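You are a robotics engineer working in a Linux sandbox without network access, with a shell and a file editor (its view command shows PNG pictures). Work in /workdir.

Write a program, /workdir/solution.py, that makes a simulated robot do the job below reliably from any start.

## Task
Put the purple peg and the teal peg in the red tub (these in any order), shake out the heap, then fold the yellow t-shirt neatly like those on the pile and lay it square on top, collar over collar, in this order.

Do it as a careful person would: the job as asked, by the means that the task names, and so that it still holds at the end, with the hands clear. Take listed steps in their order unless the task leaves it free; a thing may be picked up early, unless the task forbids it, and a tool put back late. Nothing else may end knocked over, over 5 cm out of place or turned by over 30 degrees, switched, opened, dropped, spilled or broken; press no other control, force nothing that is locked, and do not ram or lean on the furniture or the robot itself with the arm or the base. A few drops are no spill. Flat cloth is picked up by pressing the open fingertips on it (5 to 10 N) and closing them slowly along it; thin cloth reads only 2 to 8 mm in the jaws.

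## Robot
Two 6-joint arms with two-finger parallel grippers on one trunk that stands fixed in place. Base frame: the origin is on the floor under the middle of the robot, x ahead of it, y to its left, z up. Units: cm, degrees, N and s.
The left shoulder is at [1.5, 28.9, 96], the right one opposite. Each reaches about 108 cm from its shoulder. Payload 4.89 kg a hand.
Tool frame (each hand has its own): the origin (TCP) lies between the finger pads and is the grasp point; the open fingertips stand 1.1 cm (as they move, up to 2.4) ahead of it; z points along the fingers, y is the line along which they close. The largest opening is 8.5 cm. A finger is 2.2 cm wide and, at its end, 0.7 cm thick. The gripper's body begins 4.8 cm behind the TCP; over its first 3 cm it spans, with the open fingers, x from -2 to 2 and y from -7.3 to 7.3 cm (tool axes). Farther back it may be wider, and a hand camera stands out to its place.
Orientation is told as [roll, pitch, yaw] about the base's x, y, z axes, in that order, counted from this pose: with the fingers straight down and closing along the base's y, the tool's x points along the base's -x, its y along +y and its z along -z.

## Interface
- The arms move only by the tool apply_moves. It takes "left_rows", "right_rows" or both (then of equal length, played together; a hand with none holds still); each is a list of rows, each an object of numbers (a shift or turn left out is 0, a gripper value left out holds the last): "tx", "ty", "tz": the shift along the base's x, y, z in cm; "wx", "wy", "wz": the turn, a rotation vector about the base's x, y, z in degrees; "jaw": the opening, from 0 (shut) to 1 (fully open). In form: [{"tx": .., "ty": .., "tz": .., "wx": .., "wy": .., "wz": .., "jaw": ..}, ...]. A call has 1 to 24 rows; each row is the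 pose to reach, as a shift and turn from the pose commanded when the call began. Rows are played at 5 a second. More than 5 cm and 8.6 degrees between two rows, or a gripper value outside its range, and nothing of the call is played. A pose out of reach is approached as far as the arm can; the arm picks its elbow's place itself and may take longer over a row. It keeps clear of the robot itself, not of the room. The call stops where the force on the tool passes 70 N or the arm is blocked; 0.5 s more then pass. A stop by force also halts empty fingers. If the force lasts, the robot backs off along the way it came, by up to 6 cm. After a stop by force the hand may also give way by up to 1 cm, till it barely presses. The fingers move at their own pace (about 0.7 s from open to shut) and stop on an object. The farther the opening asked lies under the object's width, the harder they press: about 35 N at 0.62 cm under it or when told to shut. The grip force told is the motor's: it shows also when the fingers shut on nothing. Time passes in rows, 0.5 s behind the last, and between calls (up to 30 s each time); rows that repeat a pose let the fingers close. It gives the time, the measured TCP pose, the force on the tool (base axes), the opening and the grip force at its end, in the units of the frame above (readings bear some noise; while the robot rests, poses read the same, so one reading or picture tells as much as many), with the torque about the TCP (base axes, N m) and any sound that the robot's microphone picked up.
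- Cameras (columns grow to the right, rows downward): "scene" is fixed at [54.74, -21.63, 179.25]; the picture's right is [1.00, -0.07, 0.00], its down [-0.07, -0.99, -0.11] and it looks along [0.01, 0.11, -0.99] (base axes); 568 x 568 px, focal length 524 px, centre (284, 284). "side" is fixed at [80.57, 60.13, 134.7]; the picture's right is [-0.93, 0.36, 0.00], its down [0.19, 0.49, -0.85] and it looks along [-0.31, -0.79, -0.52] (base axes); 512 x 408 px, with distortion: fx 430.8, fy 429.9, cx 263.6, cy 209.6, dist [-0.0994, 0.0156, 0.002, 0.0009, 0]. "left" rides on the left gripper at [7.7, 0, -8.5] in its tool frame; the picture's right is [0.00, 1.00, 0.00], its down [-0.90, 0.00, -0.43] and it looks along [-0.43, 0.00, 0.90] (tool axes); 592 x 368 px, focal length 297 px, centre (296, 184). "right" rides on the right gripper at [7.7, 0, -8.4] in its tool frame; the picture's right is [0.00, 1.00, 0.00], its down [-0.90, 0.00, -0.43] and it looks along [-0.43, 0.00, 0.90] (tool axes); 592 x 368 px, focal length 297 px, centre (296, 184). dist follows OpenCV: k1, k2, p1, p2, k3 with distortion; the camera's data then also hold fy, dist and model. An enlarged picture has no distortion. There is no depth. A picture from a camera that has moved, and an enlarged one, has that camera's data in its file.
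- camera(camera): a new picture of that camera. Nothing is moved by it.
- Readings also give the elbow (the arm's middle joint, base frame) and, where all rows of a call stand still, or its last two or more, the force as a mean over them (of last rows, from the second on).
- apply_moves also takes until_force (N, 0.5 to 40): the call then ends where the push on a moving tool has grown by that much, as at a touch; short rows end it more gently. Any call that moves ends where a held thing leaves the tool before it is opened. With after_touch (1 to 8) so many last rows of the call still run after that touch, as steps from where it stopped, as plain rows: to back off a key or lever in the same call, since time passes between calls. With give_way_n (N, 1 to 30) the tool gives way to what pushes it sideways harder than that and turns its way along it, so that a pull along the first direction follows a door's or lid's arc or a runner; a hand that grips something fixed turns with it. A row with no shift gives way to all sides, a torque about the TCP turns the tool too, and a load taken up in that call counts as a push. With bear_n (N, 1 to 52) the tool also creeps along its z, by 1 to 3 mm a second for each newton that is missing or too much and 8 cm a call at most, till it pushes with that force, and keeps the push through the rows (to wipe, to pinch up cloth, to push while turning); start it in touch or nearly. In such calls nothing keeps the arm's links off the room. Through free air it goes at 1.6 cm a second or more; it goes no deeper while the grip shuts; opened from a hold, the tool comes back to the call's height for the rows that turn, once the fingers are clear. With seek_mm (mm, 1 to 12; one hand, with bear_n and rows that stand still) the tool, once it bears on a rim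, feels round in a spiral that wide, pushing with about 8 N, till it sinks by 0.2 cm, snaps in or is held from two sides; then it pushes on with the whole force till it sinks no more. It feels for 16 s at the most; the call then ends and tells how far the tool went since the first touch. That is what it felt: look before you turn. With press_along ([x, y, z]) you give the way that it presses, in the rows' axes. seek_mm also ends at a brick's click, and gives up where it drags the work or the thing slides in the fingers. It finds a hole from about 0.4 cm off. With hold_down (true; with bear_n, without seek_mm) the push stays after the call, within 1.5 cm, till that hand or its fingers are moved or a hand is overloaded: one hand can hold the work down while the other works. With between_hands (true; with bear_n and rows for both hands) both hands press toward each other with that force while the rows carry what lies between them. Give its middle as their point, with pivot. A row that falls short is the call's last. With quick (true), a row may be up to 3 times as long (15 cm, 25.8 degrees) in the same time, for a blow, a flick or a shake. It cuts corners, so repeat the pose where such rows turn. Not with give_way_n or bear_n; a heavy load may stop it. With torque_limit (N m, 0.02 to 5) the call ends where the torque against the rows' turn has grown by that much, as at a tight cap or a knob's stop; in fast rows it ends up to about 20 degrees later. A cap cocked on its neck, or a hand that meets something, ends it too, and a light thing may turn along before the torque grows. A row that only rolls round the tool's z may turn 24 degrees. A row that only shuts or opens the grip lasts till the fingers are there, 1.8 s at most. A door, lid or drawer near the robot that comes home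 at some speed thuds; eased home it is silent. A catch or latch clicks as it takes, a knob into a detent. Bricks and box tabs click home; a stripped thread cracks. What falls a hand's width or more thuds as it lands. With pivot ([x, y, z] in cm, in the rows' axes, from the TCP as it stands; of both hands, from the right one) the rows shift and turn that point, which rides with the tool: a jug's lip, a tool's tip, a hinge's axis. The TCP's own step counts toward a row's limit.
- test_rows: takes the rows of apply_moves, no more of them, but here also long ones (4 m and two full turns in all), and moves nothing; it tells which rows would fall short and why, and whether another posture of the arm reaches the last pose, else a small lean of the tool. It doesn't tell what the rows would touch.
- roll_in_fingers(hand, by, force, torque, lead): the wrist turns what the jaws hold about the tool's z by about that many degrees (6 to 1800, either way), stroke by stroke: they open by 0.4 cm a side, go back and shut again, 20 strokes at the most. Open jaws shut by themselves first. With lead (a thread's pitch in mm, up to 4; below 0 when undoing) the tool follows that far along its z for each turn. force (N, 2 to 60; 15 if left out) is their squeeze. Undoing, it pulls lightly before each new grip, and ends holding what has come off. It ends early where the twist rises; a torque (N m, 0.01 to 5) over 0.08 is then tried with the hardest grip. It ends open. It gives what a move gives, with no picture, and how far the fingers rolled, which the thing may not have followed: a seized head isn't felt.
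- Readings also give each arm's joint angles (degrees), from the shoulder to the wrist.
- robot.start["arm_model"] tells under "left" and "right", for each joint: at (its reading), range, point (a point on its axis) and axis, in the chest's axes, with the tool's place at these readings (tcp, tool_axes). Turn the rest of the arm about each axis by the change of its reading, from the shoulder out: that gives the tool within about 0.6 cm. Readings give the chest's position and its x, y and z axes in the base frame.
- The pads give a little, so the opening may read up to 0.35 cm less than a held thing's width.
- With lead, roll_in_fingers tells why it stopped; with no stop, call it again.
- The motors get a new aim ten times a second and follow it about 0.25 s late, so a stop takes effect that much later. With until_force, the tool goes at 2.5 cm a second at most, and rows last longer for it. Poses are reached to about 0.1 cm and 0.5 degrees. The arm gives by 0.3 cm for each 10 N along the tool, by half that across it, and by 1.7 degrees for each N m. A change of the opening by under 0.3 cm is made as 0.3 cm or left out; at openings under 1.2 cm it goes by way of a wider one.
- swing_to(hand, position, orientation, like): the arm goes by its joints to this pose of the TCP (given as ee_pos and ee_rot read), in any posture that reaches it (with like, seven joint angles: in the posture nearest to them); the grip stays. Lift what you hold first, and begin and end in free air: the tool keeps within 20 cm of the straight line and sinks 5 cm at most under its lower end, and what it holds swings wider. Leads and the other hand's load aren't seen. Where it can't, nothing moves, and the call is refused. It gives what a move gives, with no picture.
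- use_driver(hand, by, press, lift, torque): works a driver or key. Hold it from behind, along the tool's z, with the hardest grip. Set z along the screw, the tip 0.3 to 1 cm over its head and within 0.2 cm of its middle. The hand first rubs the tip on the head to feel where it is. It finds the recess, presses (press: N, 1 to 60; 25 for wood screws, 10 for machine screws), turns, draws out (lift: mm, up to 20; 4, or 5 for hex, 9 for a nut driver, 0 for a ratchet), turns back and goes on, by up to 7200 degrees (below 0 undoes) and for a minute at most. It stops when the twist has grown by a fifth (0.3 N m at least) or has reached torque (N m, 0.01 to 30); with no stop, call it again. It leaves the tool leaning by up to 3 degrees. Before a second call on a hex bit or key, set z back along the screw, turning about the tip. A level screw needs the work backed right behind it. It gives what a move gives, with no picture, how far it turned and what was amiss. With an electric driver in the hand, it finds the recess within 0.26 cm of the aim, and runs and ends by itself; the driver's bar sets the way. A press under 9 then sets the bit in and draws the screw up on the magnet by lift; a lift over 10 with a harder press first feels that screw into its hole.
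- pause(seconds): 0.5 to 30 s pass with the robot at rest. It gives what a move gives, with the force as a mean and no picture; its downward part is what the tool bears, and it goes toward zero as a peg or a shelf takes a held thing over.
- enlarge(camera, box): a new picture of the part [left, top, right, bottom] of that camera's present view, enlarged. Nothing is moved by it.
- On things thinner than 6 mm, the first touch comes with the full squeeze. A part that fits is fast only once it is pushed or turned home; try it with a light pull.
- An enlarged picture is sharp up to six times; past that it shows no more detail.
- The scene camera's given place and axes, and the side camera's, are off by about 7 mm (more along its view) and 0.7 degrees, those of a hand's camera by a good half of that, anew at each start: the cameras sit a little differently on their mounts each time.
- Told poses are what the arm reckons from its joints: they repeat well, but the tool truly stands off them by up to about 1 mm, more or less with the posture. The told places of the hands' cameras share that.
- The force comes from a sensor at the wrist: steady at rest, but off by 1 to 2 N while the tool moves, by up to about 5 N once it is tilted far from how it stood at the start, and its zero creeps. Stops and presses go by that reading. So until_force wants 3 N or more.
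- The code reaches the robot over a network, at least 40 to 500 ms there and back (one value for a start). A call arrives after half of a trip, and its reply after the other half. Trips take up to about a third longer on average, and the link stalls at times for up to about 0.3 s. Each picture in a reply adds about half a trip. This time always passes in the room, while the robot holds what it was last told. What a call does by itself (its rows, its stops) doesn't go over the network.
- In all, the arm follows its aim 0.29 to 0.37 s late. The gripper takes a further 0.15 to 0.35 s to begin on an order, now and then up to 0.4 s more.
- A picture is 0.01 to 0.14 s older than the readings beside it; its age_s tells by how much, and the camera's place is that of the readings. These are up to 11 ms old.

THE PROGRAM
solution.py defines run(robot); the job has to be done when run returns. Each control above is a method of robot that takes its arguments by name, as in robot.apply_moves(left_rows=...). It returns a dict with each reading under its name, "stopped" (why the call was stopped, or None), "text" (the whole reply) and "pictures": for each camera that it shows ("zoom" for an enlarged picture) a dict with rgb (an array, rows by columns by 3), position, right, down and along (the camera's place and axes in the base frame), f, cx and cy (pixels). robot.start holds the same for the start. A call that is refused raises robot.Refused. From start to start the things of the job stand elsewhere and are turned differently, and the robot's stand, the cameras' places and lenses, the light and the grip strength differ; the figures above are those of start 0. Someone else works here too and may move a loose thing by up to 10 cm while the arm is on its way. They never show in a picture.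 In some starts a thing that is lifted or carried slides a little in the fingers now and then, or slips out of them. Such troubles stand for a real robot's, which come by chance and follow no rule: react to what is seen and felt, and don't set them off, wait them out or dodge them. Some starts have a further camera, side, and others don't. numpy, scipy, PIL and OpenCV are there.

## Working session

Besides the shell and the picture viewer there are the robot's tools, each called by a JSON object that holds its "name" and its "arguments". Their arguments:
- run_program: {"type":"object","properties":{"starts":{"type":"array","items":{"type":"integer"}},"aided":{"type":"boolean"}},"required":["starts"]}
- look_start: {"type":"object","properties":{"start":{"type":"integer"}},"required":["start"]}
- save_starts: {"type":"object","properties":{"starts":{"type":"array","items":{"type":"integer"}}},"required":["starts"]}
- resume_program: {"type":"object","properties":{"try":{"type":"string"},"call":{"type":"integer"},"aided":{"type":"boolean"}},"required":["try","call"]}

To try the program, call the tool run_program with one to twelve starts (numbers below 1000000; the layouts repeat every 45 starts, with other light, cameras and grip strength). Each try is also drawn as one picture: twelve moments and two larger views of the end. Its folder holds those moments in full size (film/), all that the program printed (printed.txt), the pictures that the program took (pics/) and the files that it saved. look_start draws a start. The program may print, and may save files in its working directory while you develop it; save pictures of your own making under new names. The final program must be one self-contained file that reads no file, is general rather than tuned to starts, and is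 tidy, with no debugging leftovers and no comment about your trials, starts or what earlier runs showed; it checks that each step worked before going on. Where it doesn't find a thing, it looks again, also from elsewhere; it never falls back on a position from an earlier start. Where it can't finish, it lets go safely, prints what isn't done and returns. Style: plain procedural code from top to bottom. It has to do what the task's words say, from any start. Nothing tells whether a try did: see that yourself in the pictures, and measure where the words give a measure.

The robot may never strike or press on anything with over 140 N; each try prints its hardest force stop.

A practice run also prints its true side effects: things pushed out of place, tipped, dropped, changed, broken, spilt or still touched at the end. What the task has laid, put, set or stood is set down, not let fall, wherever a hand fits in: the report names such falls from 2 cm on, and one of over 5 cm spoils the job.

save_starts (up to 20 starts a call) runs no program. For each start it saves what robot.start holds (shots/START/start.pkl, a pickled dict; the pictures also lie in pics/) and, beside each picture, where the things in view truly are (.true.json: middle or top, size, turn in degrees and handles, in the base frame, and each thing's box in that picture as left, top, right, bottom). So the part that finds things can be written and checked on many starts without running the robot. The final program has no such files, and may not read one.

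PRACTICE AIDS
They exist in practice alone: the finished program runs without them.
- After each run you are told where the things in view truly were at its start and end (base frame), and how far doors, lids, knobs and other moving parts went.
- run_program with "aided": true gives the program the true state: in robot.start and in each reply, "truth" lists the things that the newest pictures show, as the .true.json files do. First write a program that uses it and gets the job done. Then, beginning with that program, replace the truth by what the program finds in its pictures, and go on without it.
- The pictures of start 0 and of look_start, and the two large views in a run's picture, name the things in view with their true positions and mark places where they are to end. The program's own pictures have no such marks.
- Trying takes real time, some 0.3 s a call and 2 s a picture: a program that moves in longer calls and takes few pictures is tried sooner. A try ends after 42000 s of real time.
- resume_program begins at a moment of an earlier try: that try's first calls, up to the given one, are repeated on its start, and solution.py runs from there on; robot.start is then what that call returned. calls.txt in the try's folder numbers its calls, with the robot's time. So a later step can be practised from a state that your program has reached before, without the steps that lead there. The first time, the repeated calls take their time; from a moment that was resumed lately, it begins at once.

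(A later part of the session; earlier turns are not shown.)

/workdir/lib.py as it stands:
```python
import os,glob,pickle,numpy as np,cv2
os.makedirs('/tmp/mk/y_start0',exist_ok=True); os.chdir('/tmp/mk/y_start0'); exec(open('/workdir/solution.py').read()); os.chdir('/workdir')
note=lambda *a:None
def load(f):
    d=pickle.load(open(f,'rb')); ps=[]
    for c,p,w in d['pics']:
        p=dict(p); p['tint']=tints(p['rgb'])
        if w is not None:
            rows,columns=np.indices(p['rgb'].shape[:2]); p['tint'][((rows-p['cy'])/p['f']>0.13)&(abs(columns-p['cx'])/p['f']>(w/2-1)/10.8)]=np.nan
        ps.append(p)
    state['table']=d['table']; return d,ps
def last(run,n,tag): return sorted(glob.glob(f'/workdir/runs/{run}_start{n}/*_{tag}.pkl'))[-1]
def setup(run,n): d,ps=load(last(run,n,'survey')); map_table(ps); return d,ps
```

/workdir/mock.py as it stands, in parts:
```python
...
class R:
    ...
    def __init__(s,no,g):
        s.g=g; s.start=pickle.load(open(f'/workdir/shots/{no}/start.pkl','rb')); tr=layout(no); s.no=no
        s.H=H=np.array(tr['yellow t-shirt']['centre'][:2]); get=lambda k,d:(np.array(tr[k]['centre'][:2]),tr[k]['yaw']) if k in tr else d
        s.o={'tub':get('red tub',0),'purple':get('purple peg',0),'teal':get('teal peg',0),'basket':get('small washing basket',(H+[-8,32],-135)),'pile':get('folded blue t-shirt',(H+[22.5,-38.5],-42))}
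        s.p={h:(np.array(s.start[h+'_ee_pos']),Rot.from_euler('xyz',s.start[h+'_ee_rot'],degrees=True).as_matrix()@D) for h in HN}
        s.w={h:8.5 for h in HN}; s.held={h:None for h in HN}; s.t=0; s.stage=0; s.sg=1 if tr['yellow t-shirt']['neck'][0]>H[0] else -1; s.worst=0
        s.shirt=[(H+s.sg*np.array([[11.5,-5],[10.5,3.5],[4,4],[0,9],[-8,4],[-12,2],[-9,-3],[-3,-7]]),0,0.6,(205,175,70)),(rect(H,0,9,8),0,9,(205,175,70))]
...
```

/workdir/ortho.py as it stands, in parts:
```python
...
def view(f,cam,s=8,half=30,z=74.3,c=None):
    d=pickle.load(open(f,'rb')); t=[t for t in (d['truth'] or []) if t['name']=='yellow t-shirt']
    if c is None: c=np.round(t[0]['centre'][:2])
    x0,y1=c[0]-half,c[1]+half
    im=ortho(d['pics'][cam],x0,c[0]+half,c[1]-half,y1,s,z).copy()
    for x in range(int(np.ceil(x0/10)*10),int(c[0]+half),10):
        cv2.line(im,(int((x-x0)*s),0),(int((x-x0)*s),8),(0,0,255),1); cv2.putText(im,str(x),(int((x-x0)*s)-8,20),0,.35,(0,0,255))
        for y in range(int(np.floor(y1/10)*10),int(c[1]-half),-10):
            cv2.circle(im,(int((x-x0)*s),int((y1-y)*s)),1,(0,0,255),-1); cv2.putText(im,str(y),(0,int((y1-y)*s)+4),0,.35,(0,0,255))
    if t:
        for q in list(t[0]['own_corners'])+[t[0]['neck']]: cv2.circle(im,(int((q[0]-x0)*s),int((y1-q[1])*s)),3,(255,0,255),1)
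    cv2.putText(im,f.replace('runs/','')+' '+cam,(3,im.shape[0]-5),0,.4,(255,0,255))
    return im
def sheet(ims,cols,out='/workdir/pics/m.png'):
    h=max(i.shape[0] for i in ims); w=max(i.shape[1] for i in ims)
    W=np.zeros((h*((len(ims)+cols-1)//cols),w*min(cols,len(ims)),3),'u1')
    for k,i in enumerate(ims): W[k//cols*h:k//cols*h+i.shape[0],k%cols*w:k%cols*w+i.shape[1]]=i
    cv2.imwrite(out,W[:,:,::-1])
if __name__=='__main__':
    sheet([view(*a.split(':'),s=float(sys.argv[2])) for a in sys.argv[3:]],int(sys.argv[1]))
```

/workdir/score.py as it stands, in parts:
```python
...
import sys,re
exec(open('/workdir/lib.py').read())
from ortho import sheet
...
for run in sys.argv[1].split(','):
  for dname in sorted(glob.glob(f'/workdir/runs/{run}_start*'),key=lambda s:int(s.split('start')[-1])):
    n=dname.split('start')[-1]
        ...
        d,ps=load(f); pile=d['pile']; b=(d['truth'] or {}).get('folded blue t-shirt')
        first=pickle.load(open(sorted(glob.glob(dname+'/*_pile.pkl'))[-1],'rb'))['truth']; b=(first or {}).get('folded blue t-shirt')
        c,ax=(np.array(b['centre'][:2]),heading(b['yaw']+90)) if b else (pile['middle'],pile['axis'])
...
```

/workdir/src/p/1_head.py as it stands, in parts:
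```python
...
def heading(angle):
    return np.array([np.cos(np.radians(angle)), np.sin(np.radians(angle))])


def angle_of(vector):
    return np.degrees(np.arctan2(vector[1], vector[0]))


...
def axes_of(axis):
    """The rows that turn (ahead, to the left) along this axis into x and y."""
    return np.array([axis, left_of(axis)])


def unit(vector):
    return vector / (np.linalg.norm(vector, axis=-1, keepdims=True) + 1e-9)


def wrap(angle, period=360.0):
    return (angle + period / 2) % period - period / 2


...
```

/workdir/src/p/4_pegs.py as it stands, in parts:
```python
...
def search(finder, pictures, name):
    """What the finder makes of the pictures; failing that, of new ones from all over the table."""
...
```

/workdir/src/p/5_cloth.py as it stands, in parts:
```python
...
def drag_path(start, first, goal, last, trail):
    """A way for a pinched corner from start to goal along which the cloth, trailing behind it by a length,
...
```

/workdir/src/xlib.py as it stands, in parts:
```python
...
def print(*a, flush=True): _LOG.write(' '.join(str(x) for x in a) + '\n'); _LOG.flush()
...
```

View /workdir/runs/014_start190/film.png

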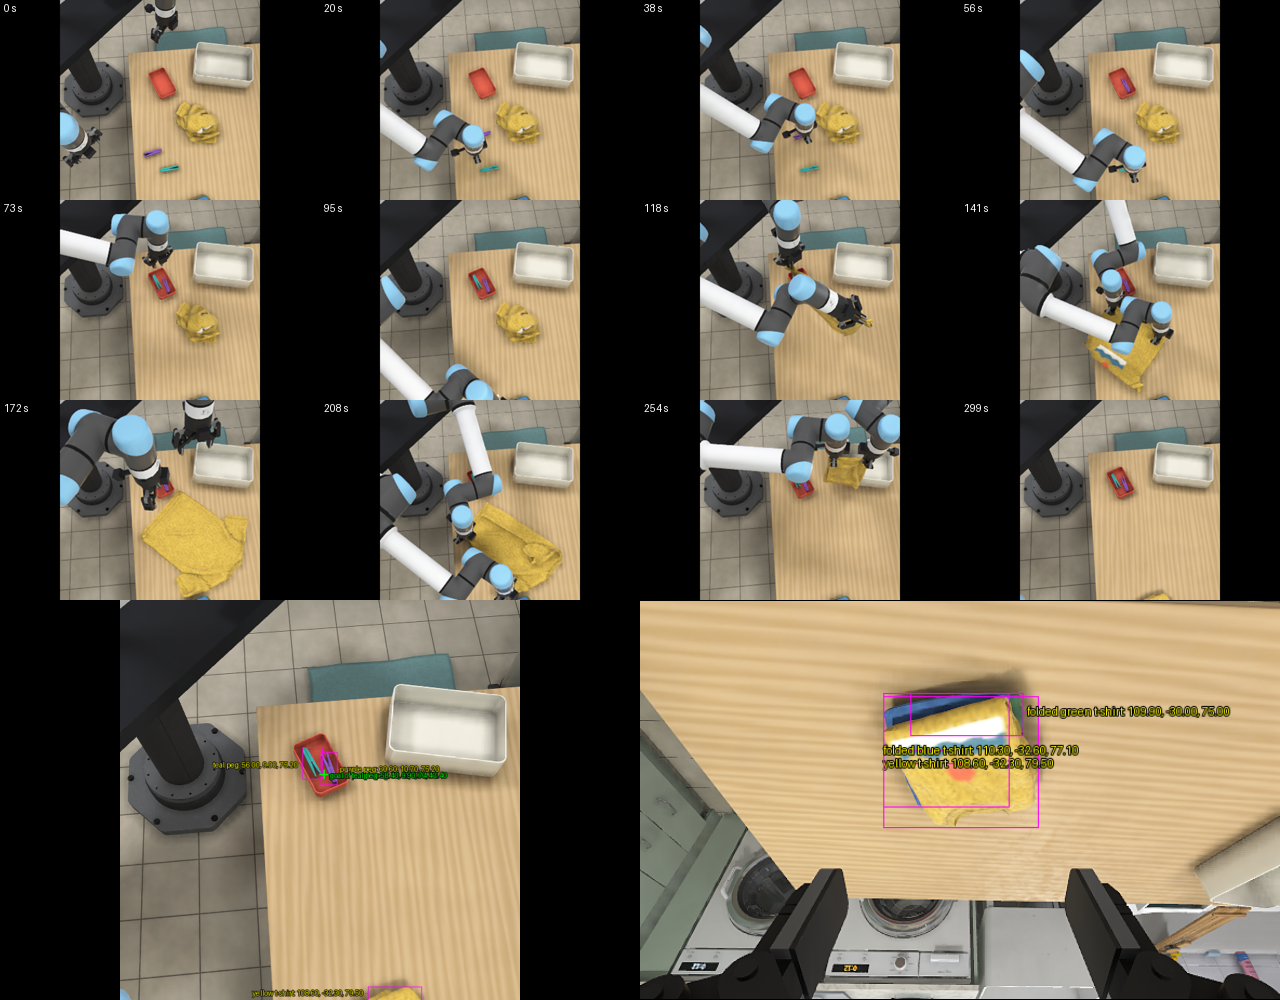

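```bash
cd /workdir; cat > /tmp/crop.py <<'E'
import sys,glob,pickle,cv2,numpy as np
sys.path.insert(0,'/workdir'); from ortho import sheet
ims=[]
for d in sorted(glob.glob(f'/workdir/runs/{sys.argv[1]}_start*'),key=lambda s:int(s.split('start')[-1])):
    if len(sys.argv)>2 and d.split('start')[-1] not in sys.argv[2].split(','): continue
    for f in sorted(glob.glob(d+'/*_laid.pkl'))[-1:]:
        D=pickle.load(open(f,'rb'))
        for c,p,w in D['pics']:
            r=np.r_[D['pile']['middle'],79.5]-p['position']; z=r@p['along']; u=p['cx']+p['f']*(r@p['right'])/z; v=p['cy']+p['f']*(r@p['down'])/z
            s=9.0*z/p['f']; M=np.array([[s,0,150-s*u],[0,s,135-s*v]]); im=cv2.warpAffine(p['rgb'],M,(300,270),flags=cv2.INTER_CUBIC)
            im=cv2.rotate(im,cv2.ROTATE_180); cv2.putText(im,d.split('start')[-1],(3,12),0,.42,(200,0,200)); ims.append(im)
sheet(ims,6)
E
python3 /tmp/crop.py 014
```

```text
(no output)
```

View /workdir/pics/m.png

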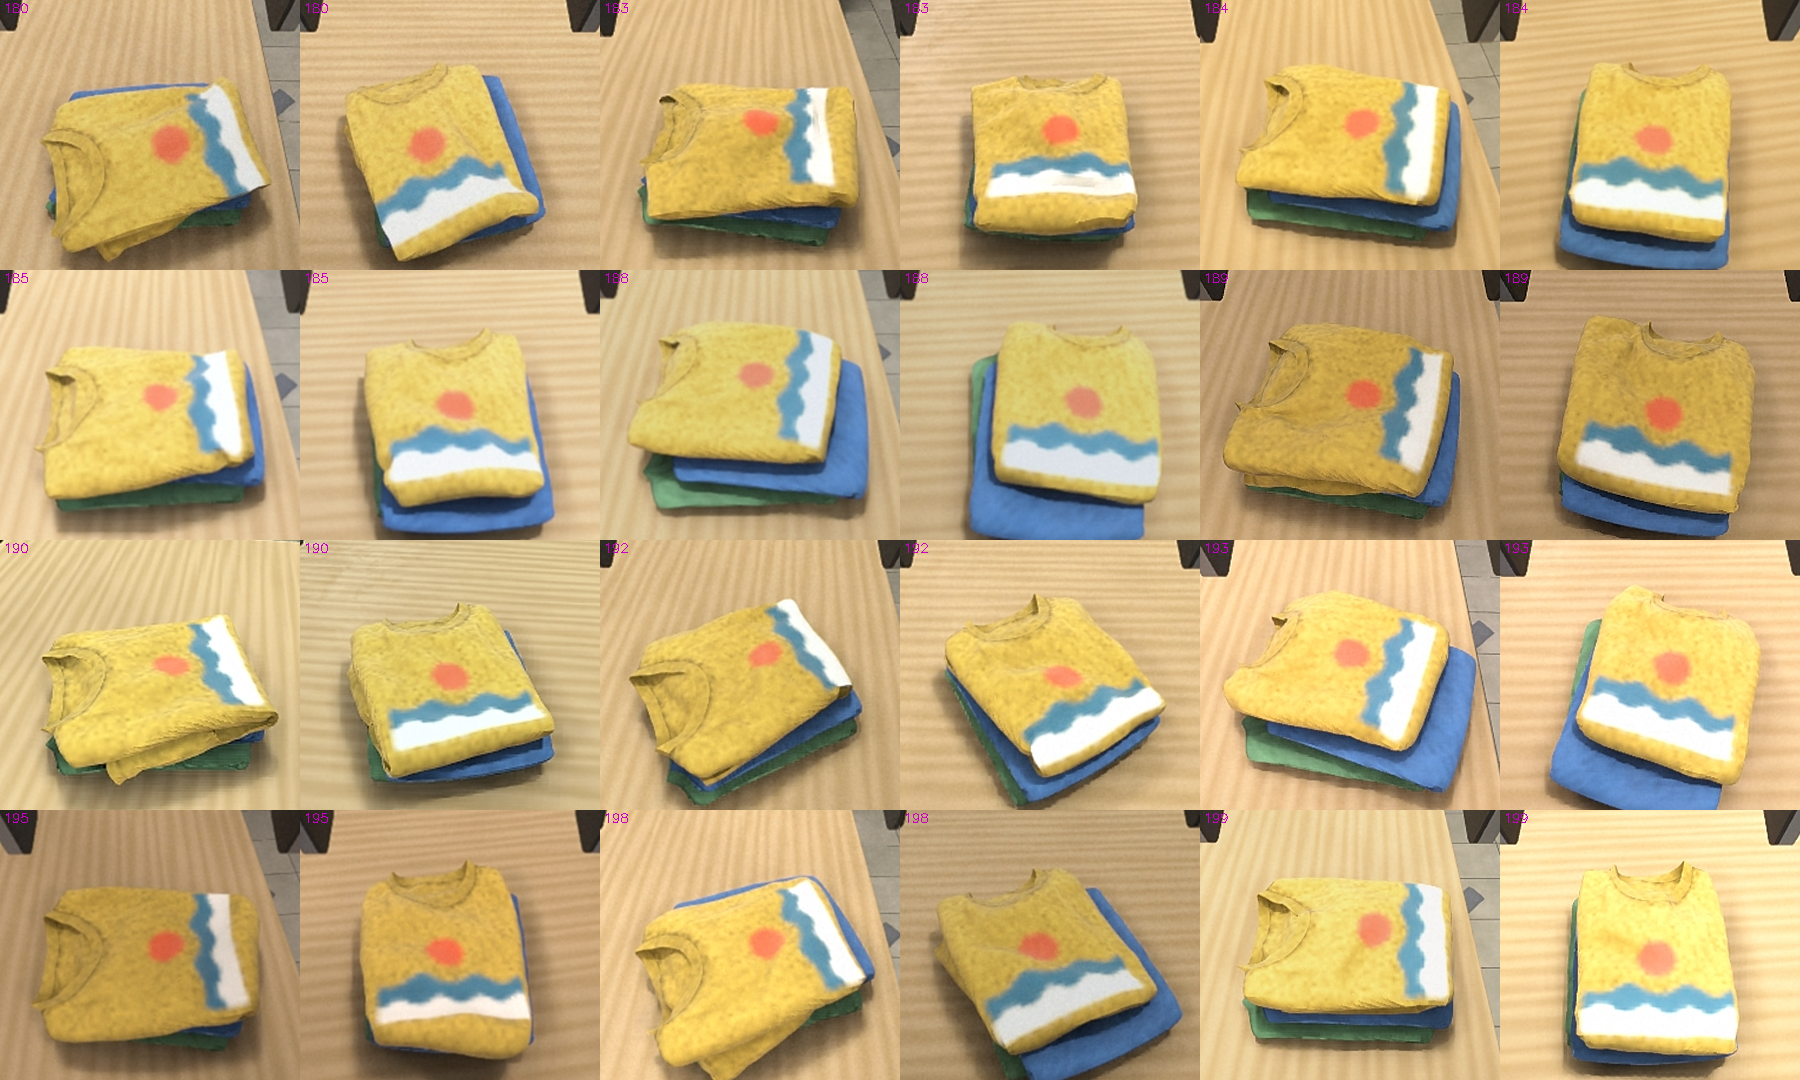

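```bash
cd /workdir; cat > /tmp/path.py <<'E'
exec(open('/workdir/lib.py').read())
import re,sys
from ortho import sheet
def hands(l): return [np.array(x.split(),float) for x in re.findall(r'\| \[([^\]]*)\]',l)]
vec=lambda s:np.array(s.split(),float)
def get(d):
    L=open(d+'/log.txt').read().split('\n')
    if not any(l.startswith('laid') for l in L) or 'FLIP:H' in L[0] or 'TWIST:40' in L[0] or 'TWIST:90' in L[0]: return None
    R={}; b=[l for l in L if l.startswith('bundle')][-1]
    R['axis']=heading(float(re.search(r'axis:<([^>]*)>',b).group(1))); R['mid']=vec(re.search(r'middle:\[([^\]]*)\]',b).group(1)); R['w']=float(re.search(r'width:(\S+)',b).group(1)); R['l']=float(re.search(r'length:(\S+)',b).group(1))
    m=re.match(r'drag \[([^\]]*)\] \[([^\]]*)\] (\S+)',[l for l in L if l.startswith('drag ')][-1]); R['corner'],R['goal'],R['trail']=vec(m[1]),vec(m[2]),float(m[3])
    R['held']=hands([l for l in L if l.startswith('  . pinch<pinch_edge')][-1])[1]; R['end']=hands([l for l in L if l.startswith('  . draw_onto')][-1])[1]
    fs=sorted(glob.glob(d+'/*.pkl')); R['B']=pickle.load(open([f for f in fs if f.endswith('bundle.pkl')][-1],'rb')); R['Ld']=pickle.load(open([f for f in fs if f.endswith('laid.pkl')][0],'rb'))
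    R['pile']=R['Ld']['pile']; R['blue']=pickle.load(open([f for f in fs if f.endswith('pile.pkl')][-1],'rb'))['truth']['folded blue t-shirt']; R['blue2']=R['Ld']['truth']['folded blue t-shirt']
    R['first'],R['last']=[unit(R['corner'])@axes_of(e) for e in (R['axis'],R['pile']['axis'])]
    R['path'],R['head']=drag_path(R['held'][:2],R['first'],R['goal'],R['last'],R['trail']); R['v']=re.sub(r'[A-Z_]{5,}:|PAT:True','',L[0][8:])
    return R
if __name__=='__main__':
  ims=[]
  for run in sys.argv[1:]:
    for d in sorted(glob.glob(f'/workdir/runs/{run}_start*'),key=lambda s:int(s.split('start')[-1])):
        R=get(d)
        if not R: continue
        t0,t1=R['B']['truth']['yellow t-shirt'],R['Ld']['truth']['yellow t-shirt']; out=[]
        for k in ('centre','neck'):
            a,b=np.array(t0[k][:2])-R['held'][:2],np.array(t1[k][:2])-R['end'][:2]
            out.append('%s r%.1f%+.1f a%.0f da%+.1f'%(k,np.linalg.norm(a),np.linalg.norm(b)-np.linalg.norm(a),wrap(angle_of(a)-angle_of(R['axis'])),wrap(angle_of(b)-angle_of(a)-(angle_of(R['pile']['axis'])-angle_of(R['axis'])))))
        A=axes_of(heading(R['blue']['yaw']+90)); c=np.array(R['blue']['centre'][:2])
        print(d.split('/')[-1].replace('_start','/').ljust(8),R['corner'],'model a%.0f da%+.1f'%(angle_of(-R['corner']),wrap(R['head'][-1]-angle_of(R['last']))),*out,'turn %.0f'%(angle_of(R['pile']['axis'])-angle_of(R['axis'])),'blue',A@(np.array(R['blue2']['centre'][:2])-c),R['blue2']['yaw']-R['blue']['yaw'],'end',A@(R['end'][:2]-c),R['end'][4:6],'c',A@(np.array(t1['centre'][:2])-c))
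        im=np.full((330,300,3),255,'u1'); px=lambda P:np.rint(np.c_[200-((P-c)@A.T)[:,1]*4,250-((P-c)@A.T)[:,0]*4]).astype('i4')
        box=lambda m,ax,l,w:m+np.array([[1,1],[1,-1],[-1,-1],[-1,1]])*[l/2,w/2]@axes_of(ax)
        cv2.polylines(im,[px(box(c,A[0],22.9,18.9))],1,(0,0,255)); cv2.polylines(im,[px(np.vstack([R['held'][:2],R['path']]))],0,(255,0,0))
        for p,h in list(zip(R['path'],R['head']))[3::4]:
            ax=heading(angle_of(R['axis'])+h-angle_of(R['first'])); cv2.polylines(im,[px(box(p-R['corner']@axes_of(ax),ax,R['l'],R['w']))],1,(200,170,0))
        cv2.putText(im,d.split('start')[-1]+' '+str(A@(np.array(R['blue2']['centre'][:2])-c))+' %d'%(R['blue2']['yaw']-R['blue']['yaw']),(3,12),0,.45,(0,0,0)); ims.append(im)
  sheet(ims,6)
E
python3 /tmp/path.py 012 013 014
```

```text
012/92   [-7.3 -7.4] model a45 da+0.6 centre r10.0+1.6 a50 da-4.6 neck r19.6+0.8 a15 da-2.1 turn -71 blue [0. 0.] 0.0 end [-8.1 -7.2] [26.8 -0.3] c [-0.1  1.2]
012/100  [-8.6 -8. ] model a43 da-2.0 centre r11.3+1.2 a46 da+2.6 neck r22.2+0.7 a22 da+2.2 turn -66 blue [-0.6 -0.4] 1.0 end [-10.8  -4.8] [41.5 14.4] c [-2.8  4.7]
012/104  [-6.6 -7.6] model a49 da+1.0 centre r10.1+1.1 a55 da-7.6 neck r18.7+1.2 a26 da-4.8 turn -94 blue [0. 0.] 0.0 end [-6.7 -7.6] [9.  9.8] c [0.7 0.8]
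013/139  [-5.2 -7.6] model a56 da+1.1 centre r8.6+1.6 a59 da-1.2 neck r17.6+1.1 a27 da+2.9 turn -145 blue [0. 0.] 0.0 end [-6.4 -7.8] [15.4 15.2] c [-1.   0.9]
013/141  [-7.4 -6.8] model a43 da+0.7 centre r9.6+1.9 a46 da-4.3 neck r20.5+0.5 a16 da-0.5 turn -77 blue [-0.1 -0.1] 0.0 end [-8.1 -7.4] [15.5 15.4] c [0.4 0.4]
013/144  [-10.   -8.2] model a39 da+1.0 centre r11.6+1.5 a46 da+4.9 neck r21.5+0.9 a15 da+5.6 turn -94 blue [0. 0.] 0.0 end [-11.3  -8.3] [ 3.  14.3] c [-3.1  1.9]
014/180  [-8.7 -5.6] model a33 da+0.7 centre r9.5+1.5 a39 da+3.0 neck r21.1+0.7 a20 da+5.9 turn -74 blue [0. 0.] 0.0 end [-9.6 -5.7] [10.9 10.2] c [-1.5  1.6]
014/183  [-8.  -5.4] model a34 da+8.6 centre r8.6+0.7 a36 da-0.4 neck r19.8+0.2 a9 da+3.8 turn -86 blue [-0.1 -0.1] 0.0 end [-9.5 -5.7] [22.9 10.4] c [-2.  -0.3]
014/184  [-9.  -5.3] model a30 da+1.6 centre r8.8+1.2 a39 da-12.8 neck r20.4-0.1 a15 da-6.8 turn -94 blue [-2.4 -0.4] -6.0 end [-9.8 -5.2] [ 6.  13.4] c [-0.9 -0.8]
014/185  [-9.  -5.8] model a33 da+1.2 centre r9.9+1.5 a36 da-3.7 neck r21.7+0.2 a12 da-1.3 turn -79 blue [-2.  -0.8] -7.0 end [-10.3  -6.2] [16.7 10. ] c [-0.7  0. ]
014/188  [-9.3 -6. ] model a33 da+1.3 centre r9.9+1.5 a36 da-20.3 neck r21.0+0.3 a14 da-15.2 turn -81 blue [-2.8 -0.4] -11.0 end [-10.5  -6. ] [ 7.7 14.9] c [ 0.4 -2.9]
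014/189  [-8.8 -6.8] model a38 da+0.8 centre r10.6+1.2 a42 da-8.3 neck r22.1-0.6 a16 da-5.8 turn -84 blue [-1.5 -0.9] -6.0 end [-9.7 -7.5] [ 8.5 14.4] c [ 0.  -0.8]
014/190  [-7.4 -5.7] model a38 da+5.3 centre r8.5+1.5 a45 da+1.8 neck r20.2+0.4 a18 da+3.8 turn -70 blue [-0.9 -0.8] 0.0 end [-8.3 -6.6] [37.4  9.9] c [-1.6  0.8]
014/192  [-7.2 -5.6] model a38 da+0.4 centre r7.3+2.0 a48 da-13.3 neck r17.4+2.6 a18 da-2.9 turn -52 blue [0. 0.] 0.0 end [-8.  -5.9] [24.1 -0.7] c [-0.4 -0.5]
014/193  [-9.1 -6.2] model a34 da+0.9 centre r9.1+2.6 a40 da-21.2 neck r20.9+0.8 a16 da-11.8 turn -90 blue [-2.6 -0.5] -13.0 end [-10.   -6.5] [ 4.1 14.4] c [ 1.  -2.5]
014/195  [-8.9 -5.6] model a32 da+1.5 centre r8.9+1.4 a42 da-2.1 neck r21.7+1.0 a18 da+2.0 turn -90 blue [-0.1 -0.2] 0.0 end [-9.9 -6.1] [10.5 14. ] c [-2.2  0.7]
014/198  [-8.4 -6.2] model a36 da+0.5 centre r10.0+2.0 a47 da-4.6 neck r21.3+0.0 a20 da+0.1 turn -55 blue [-2.2 -1.5] -2.0 end [-9.1 -6.8] [21.7  4.8] c [-0.4  1.4]
014/199  [-8.2 -5.3] model a33 da+0.8 centre r8.5+0.3 a42 da-6.0 neck r20.7-0.7 a16 da-3.6 turn -86 blue [-1.1 -0.5] -3.0 end [-8.8 -5.8] [3.4 4.6] c [-1.7 -0.6]
```

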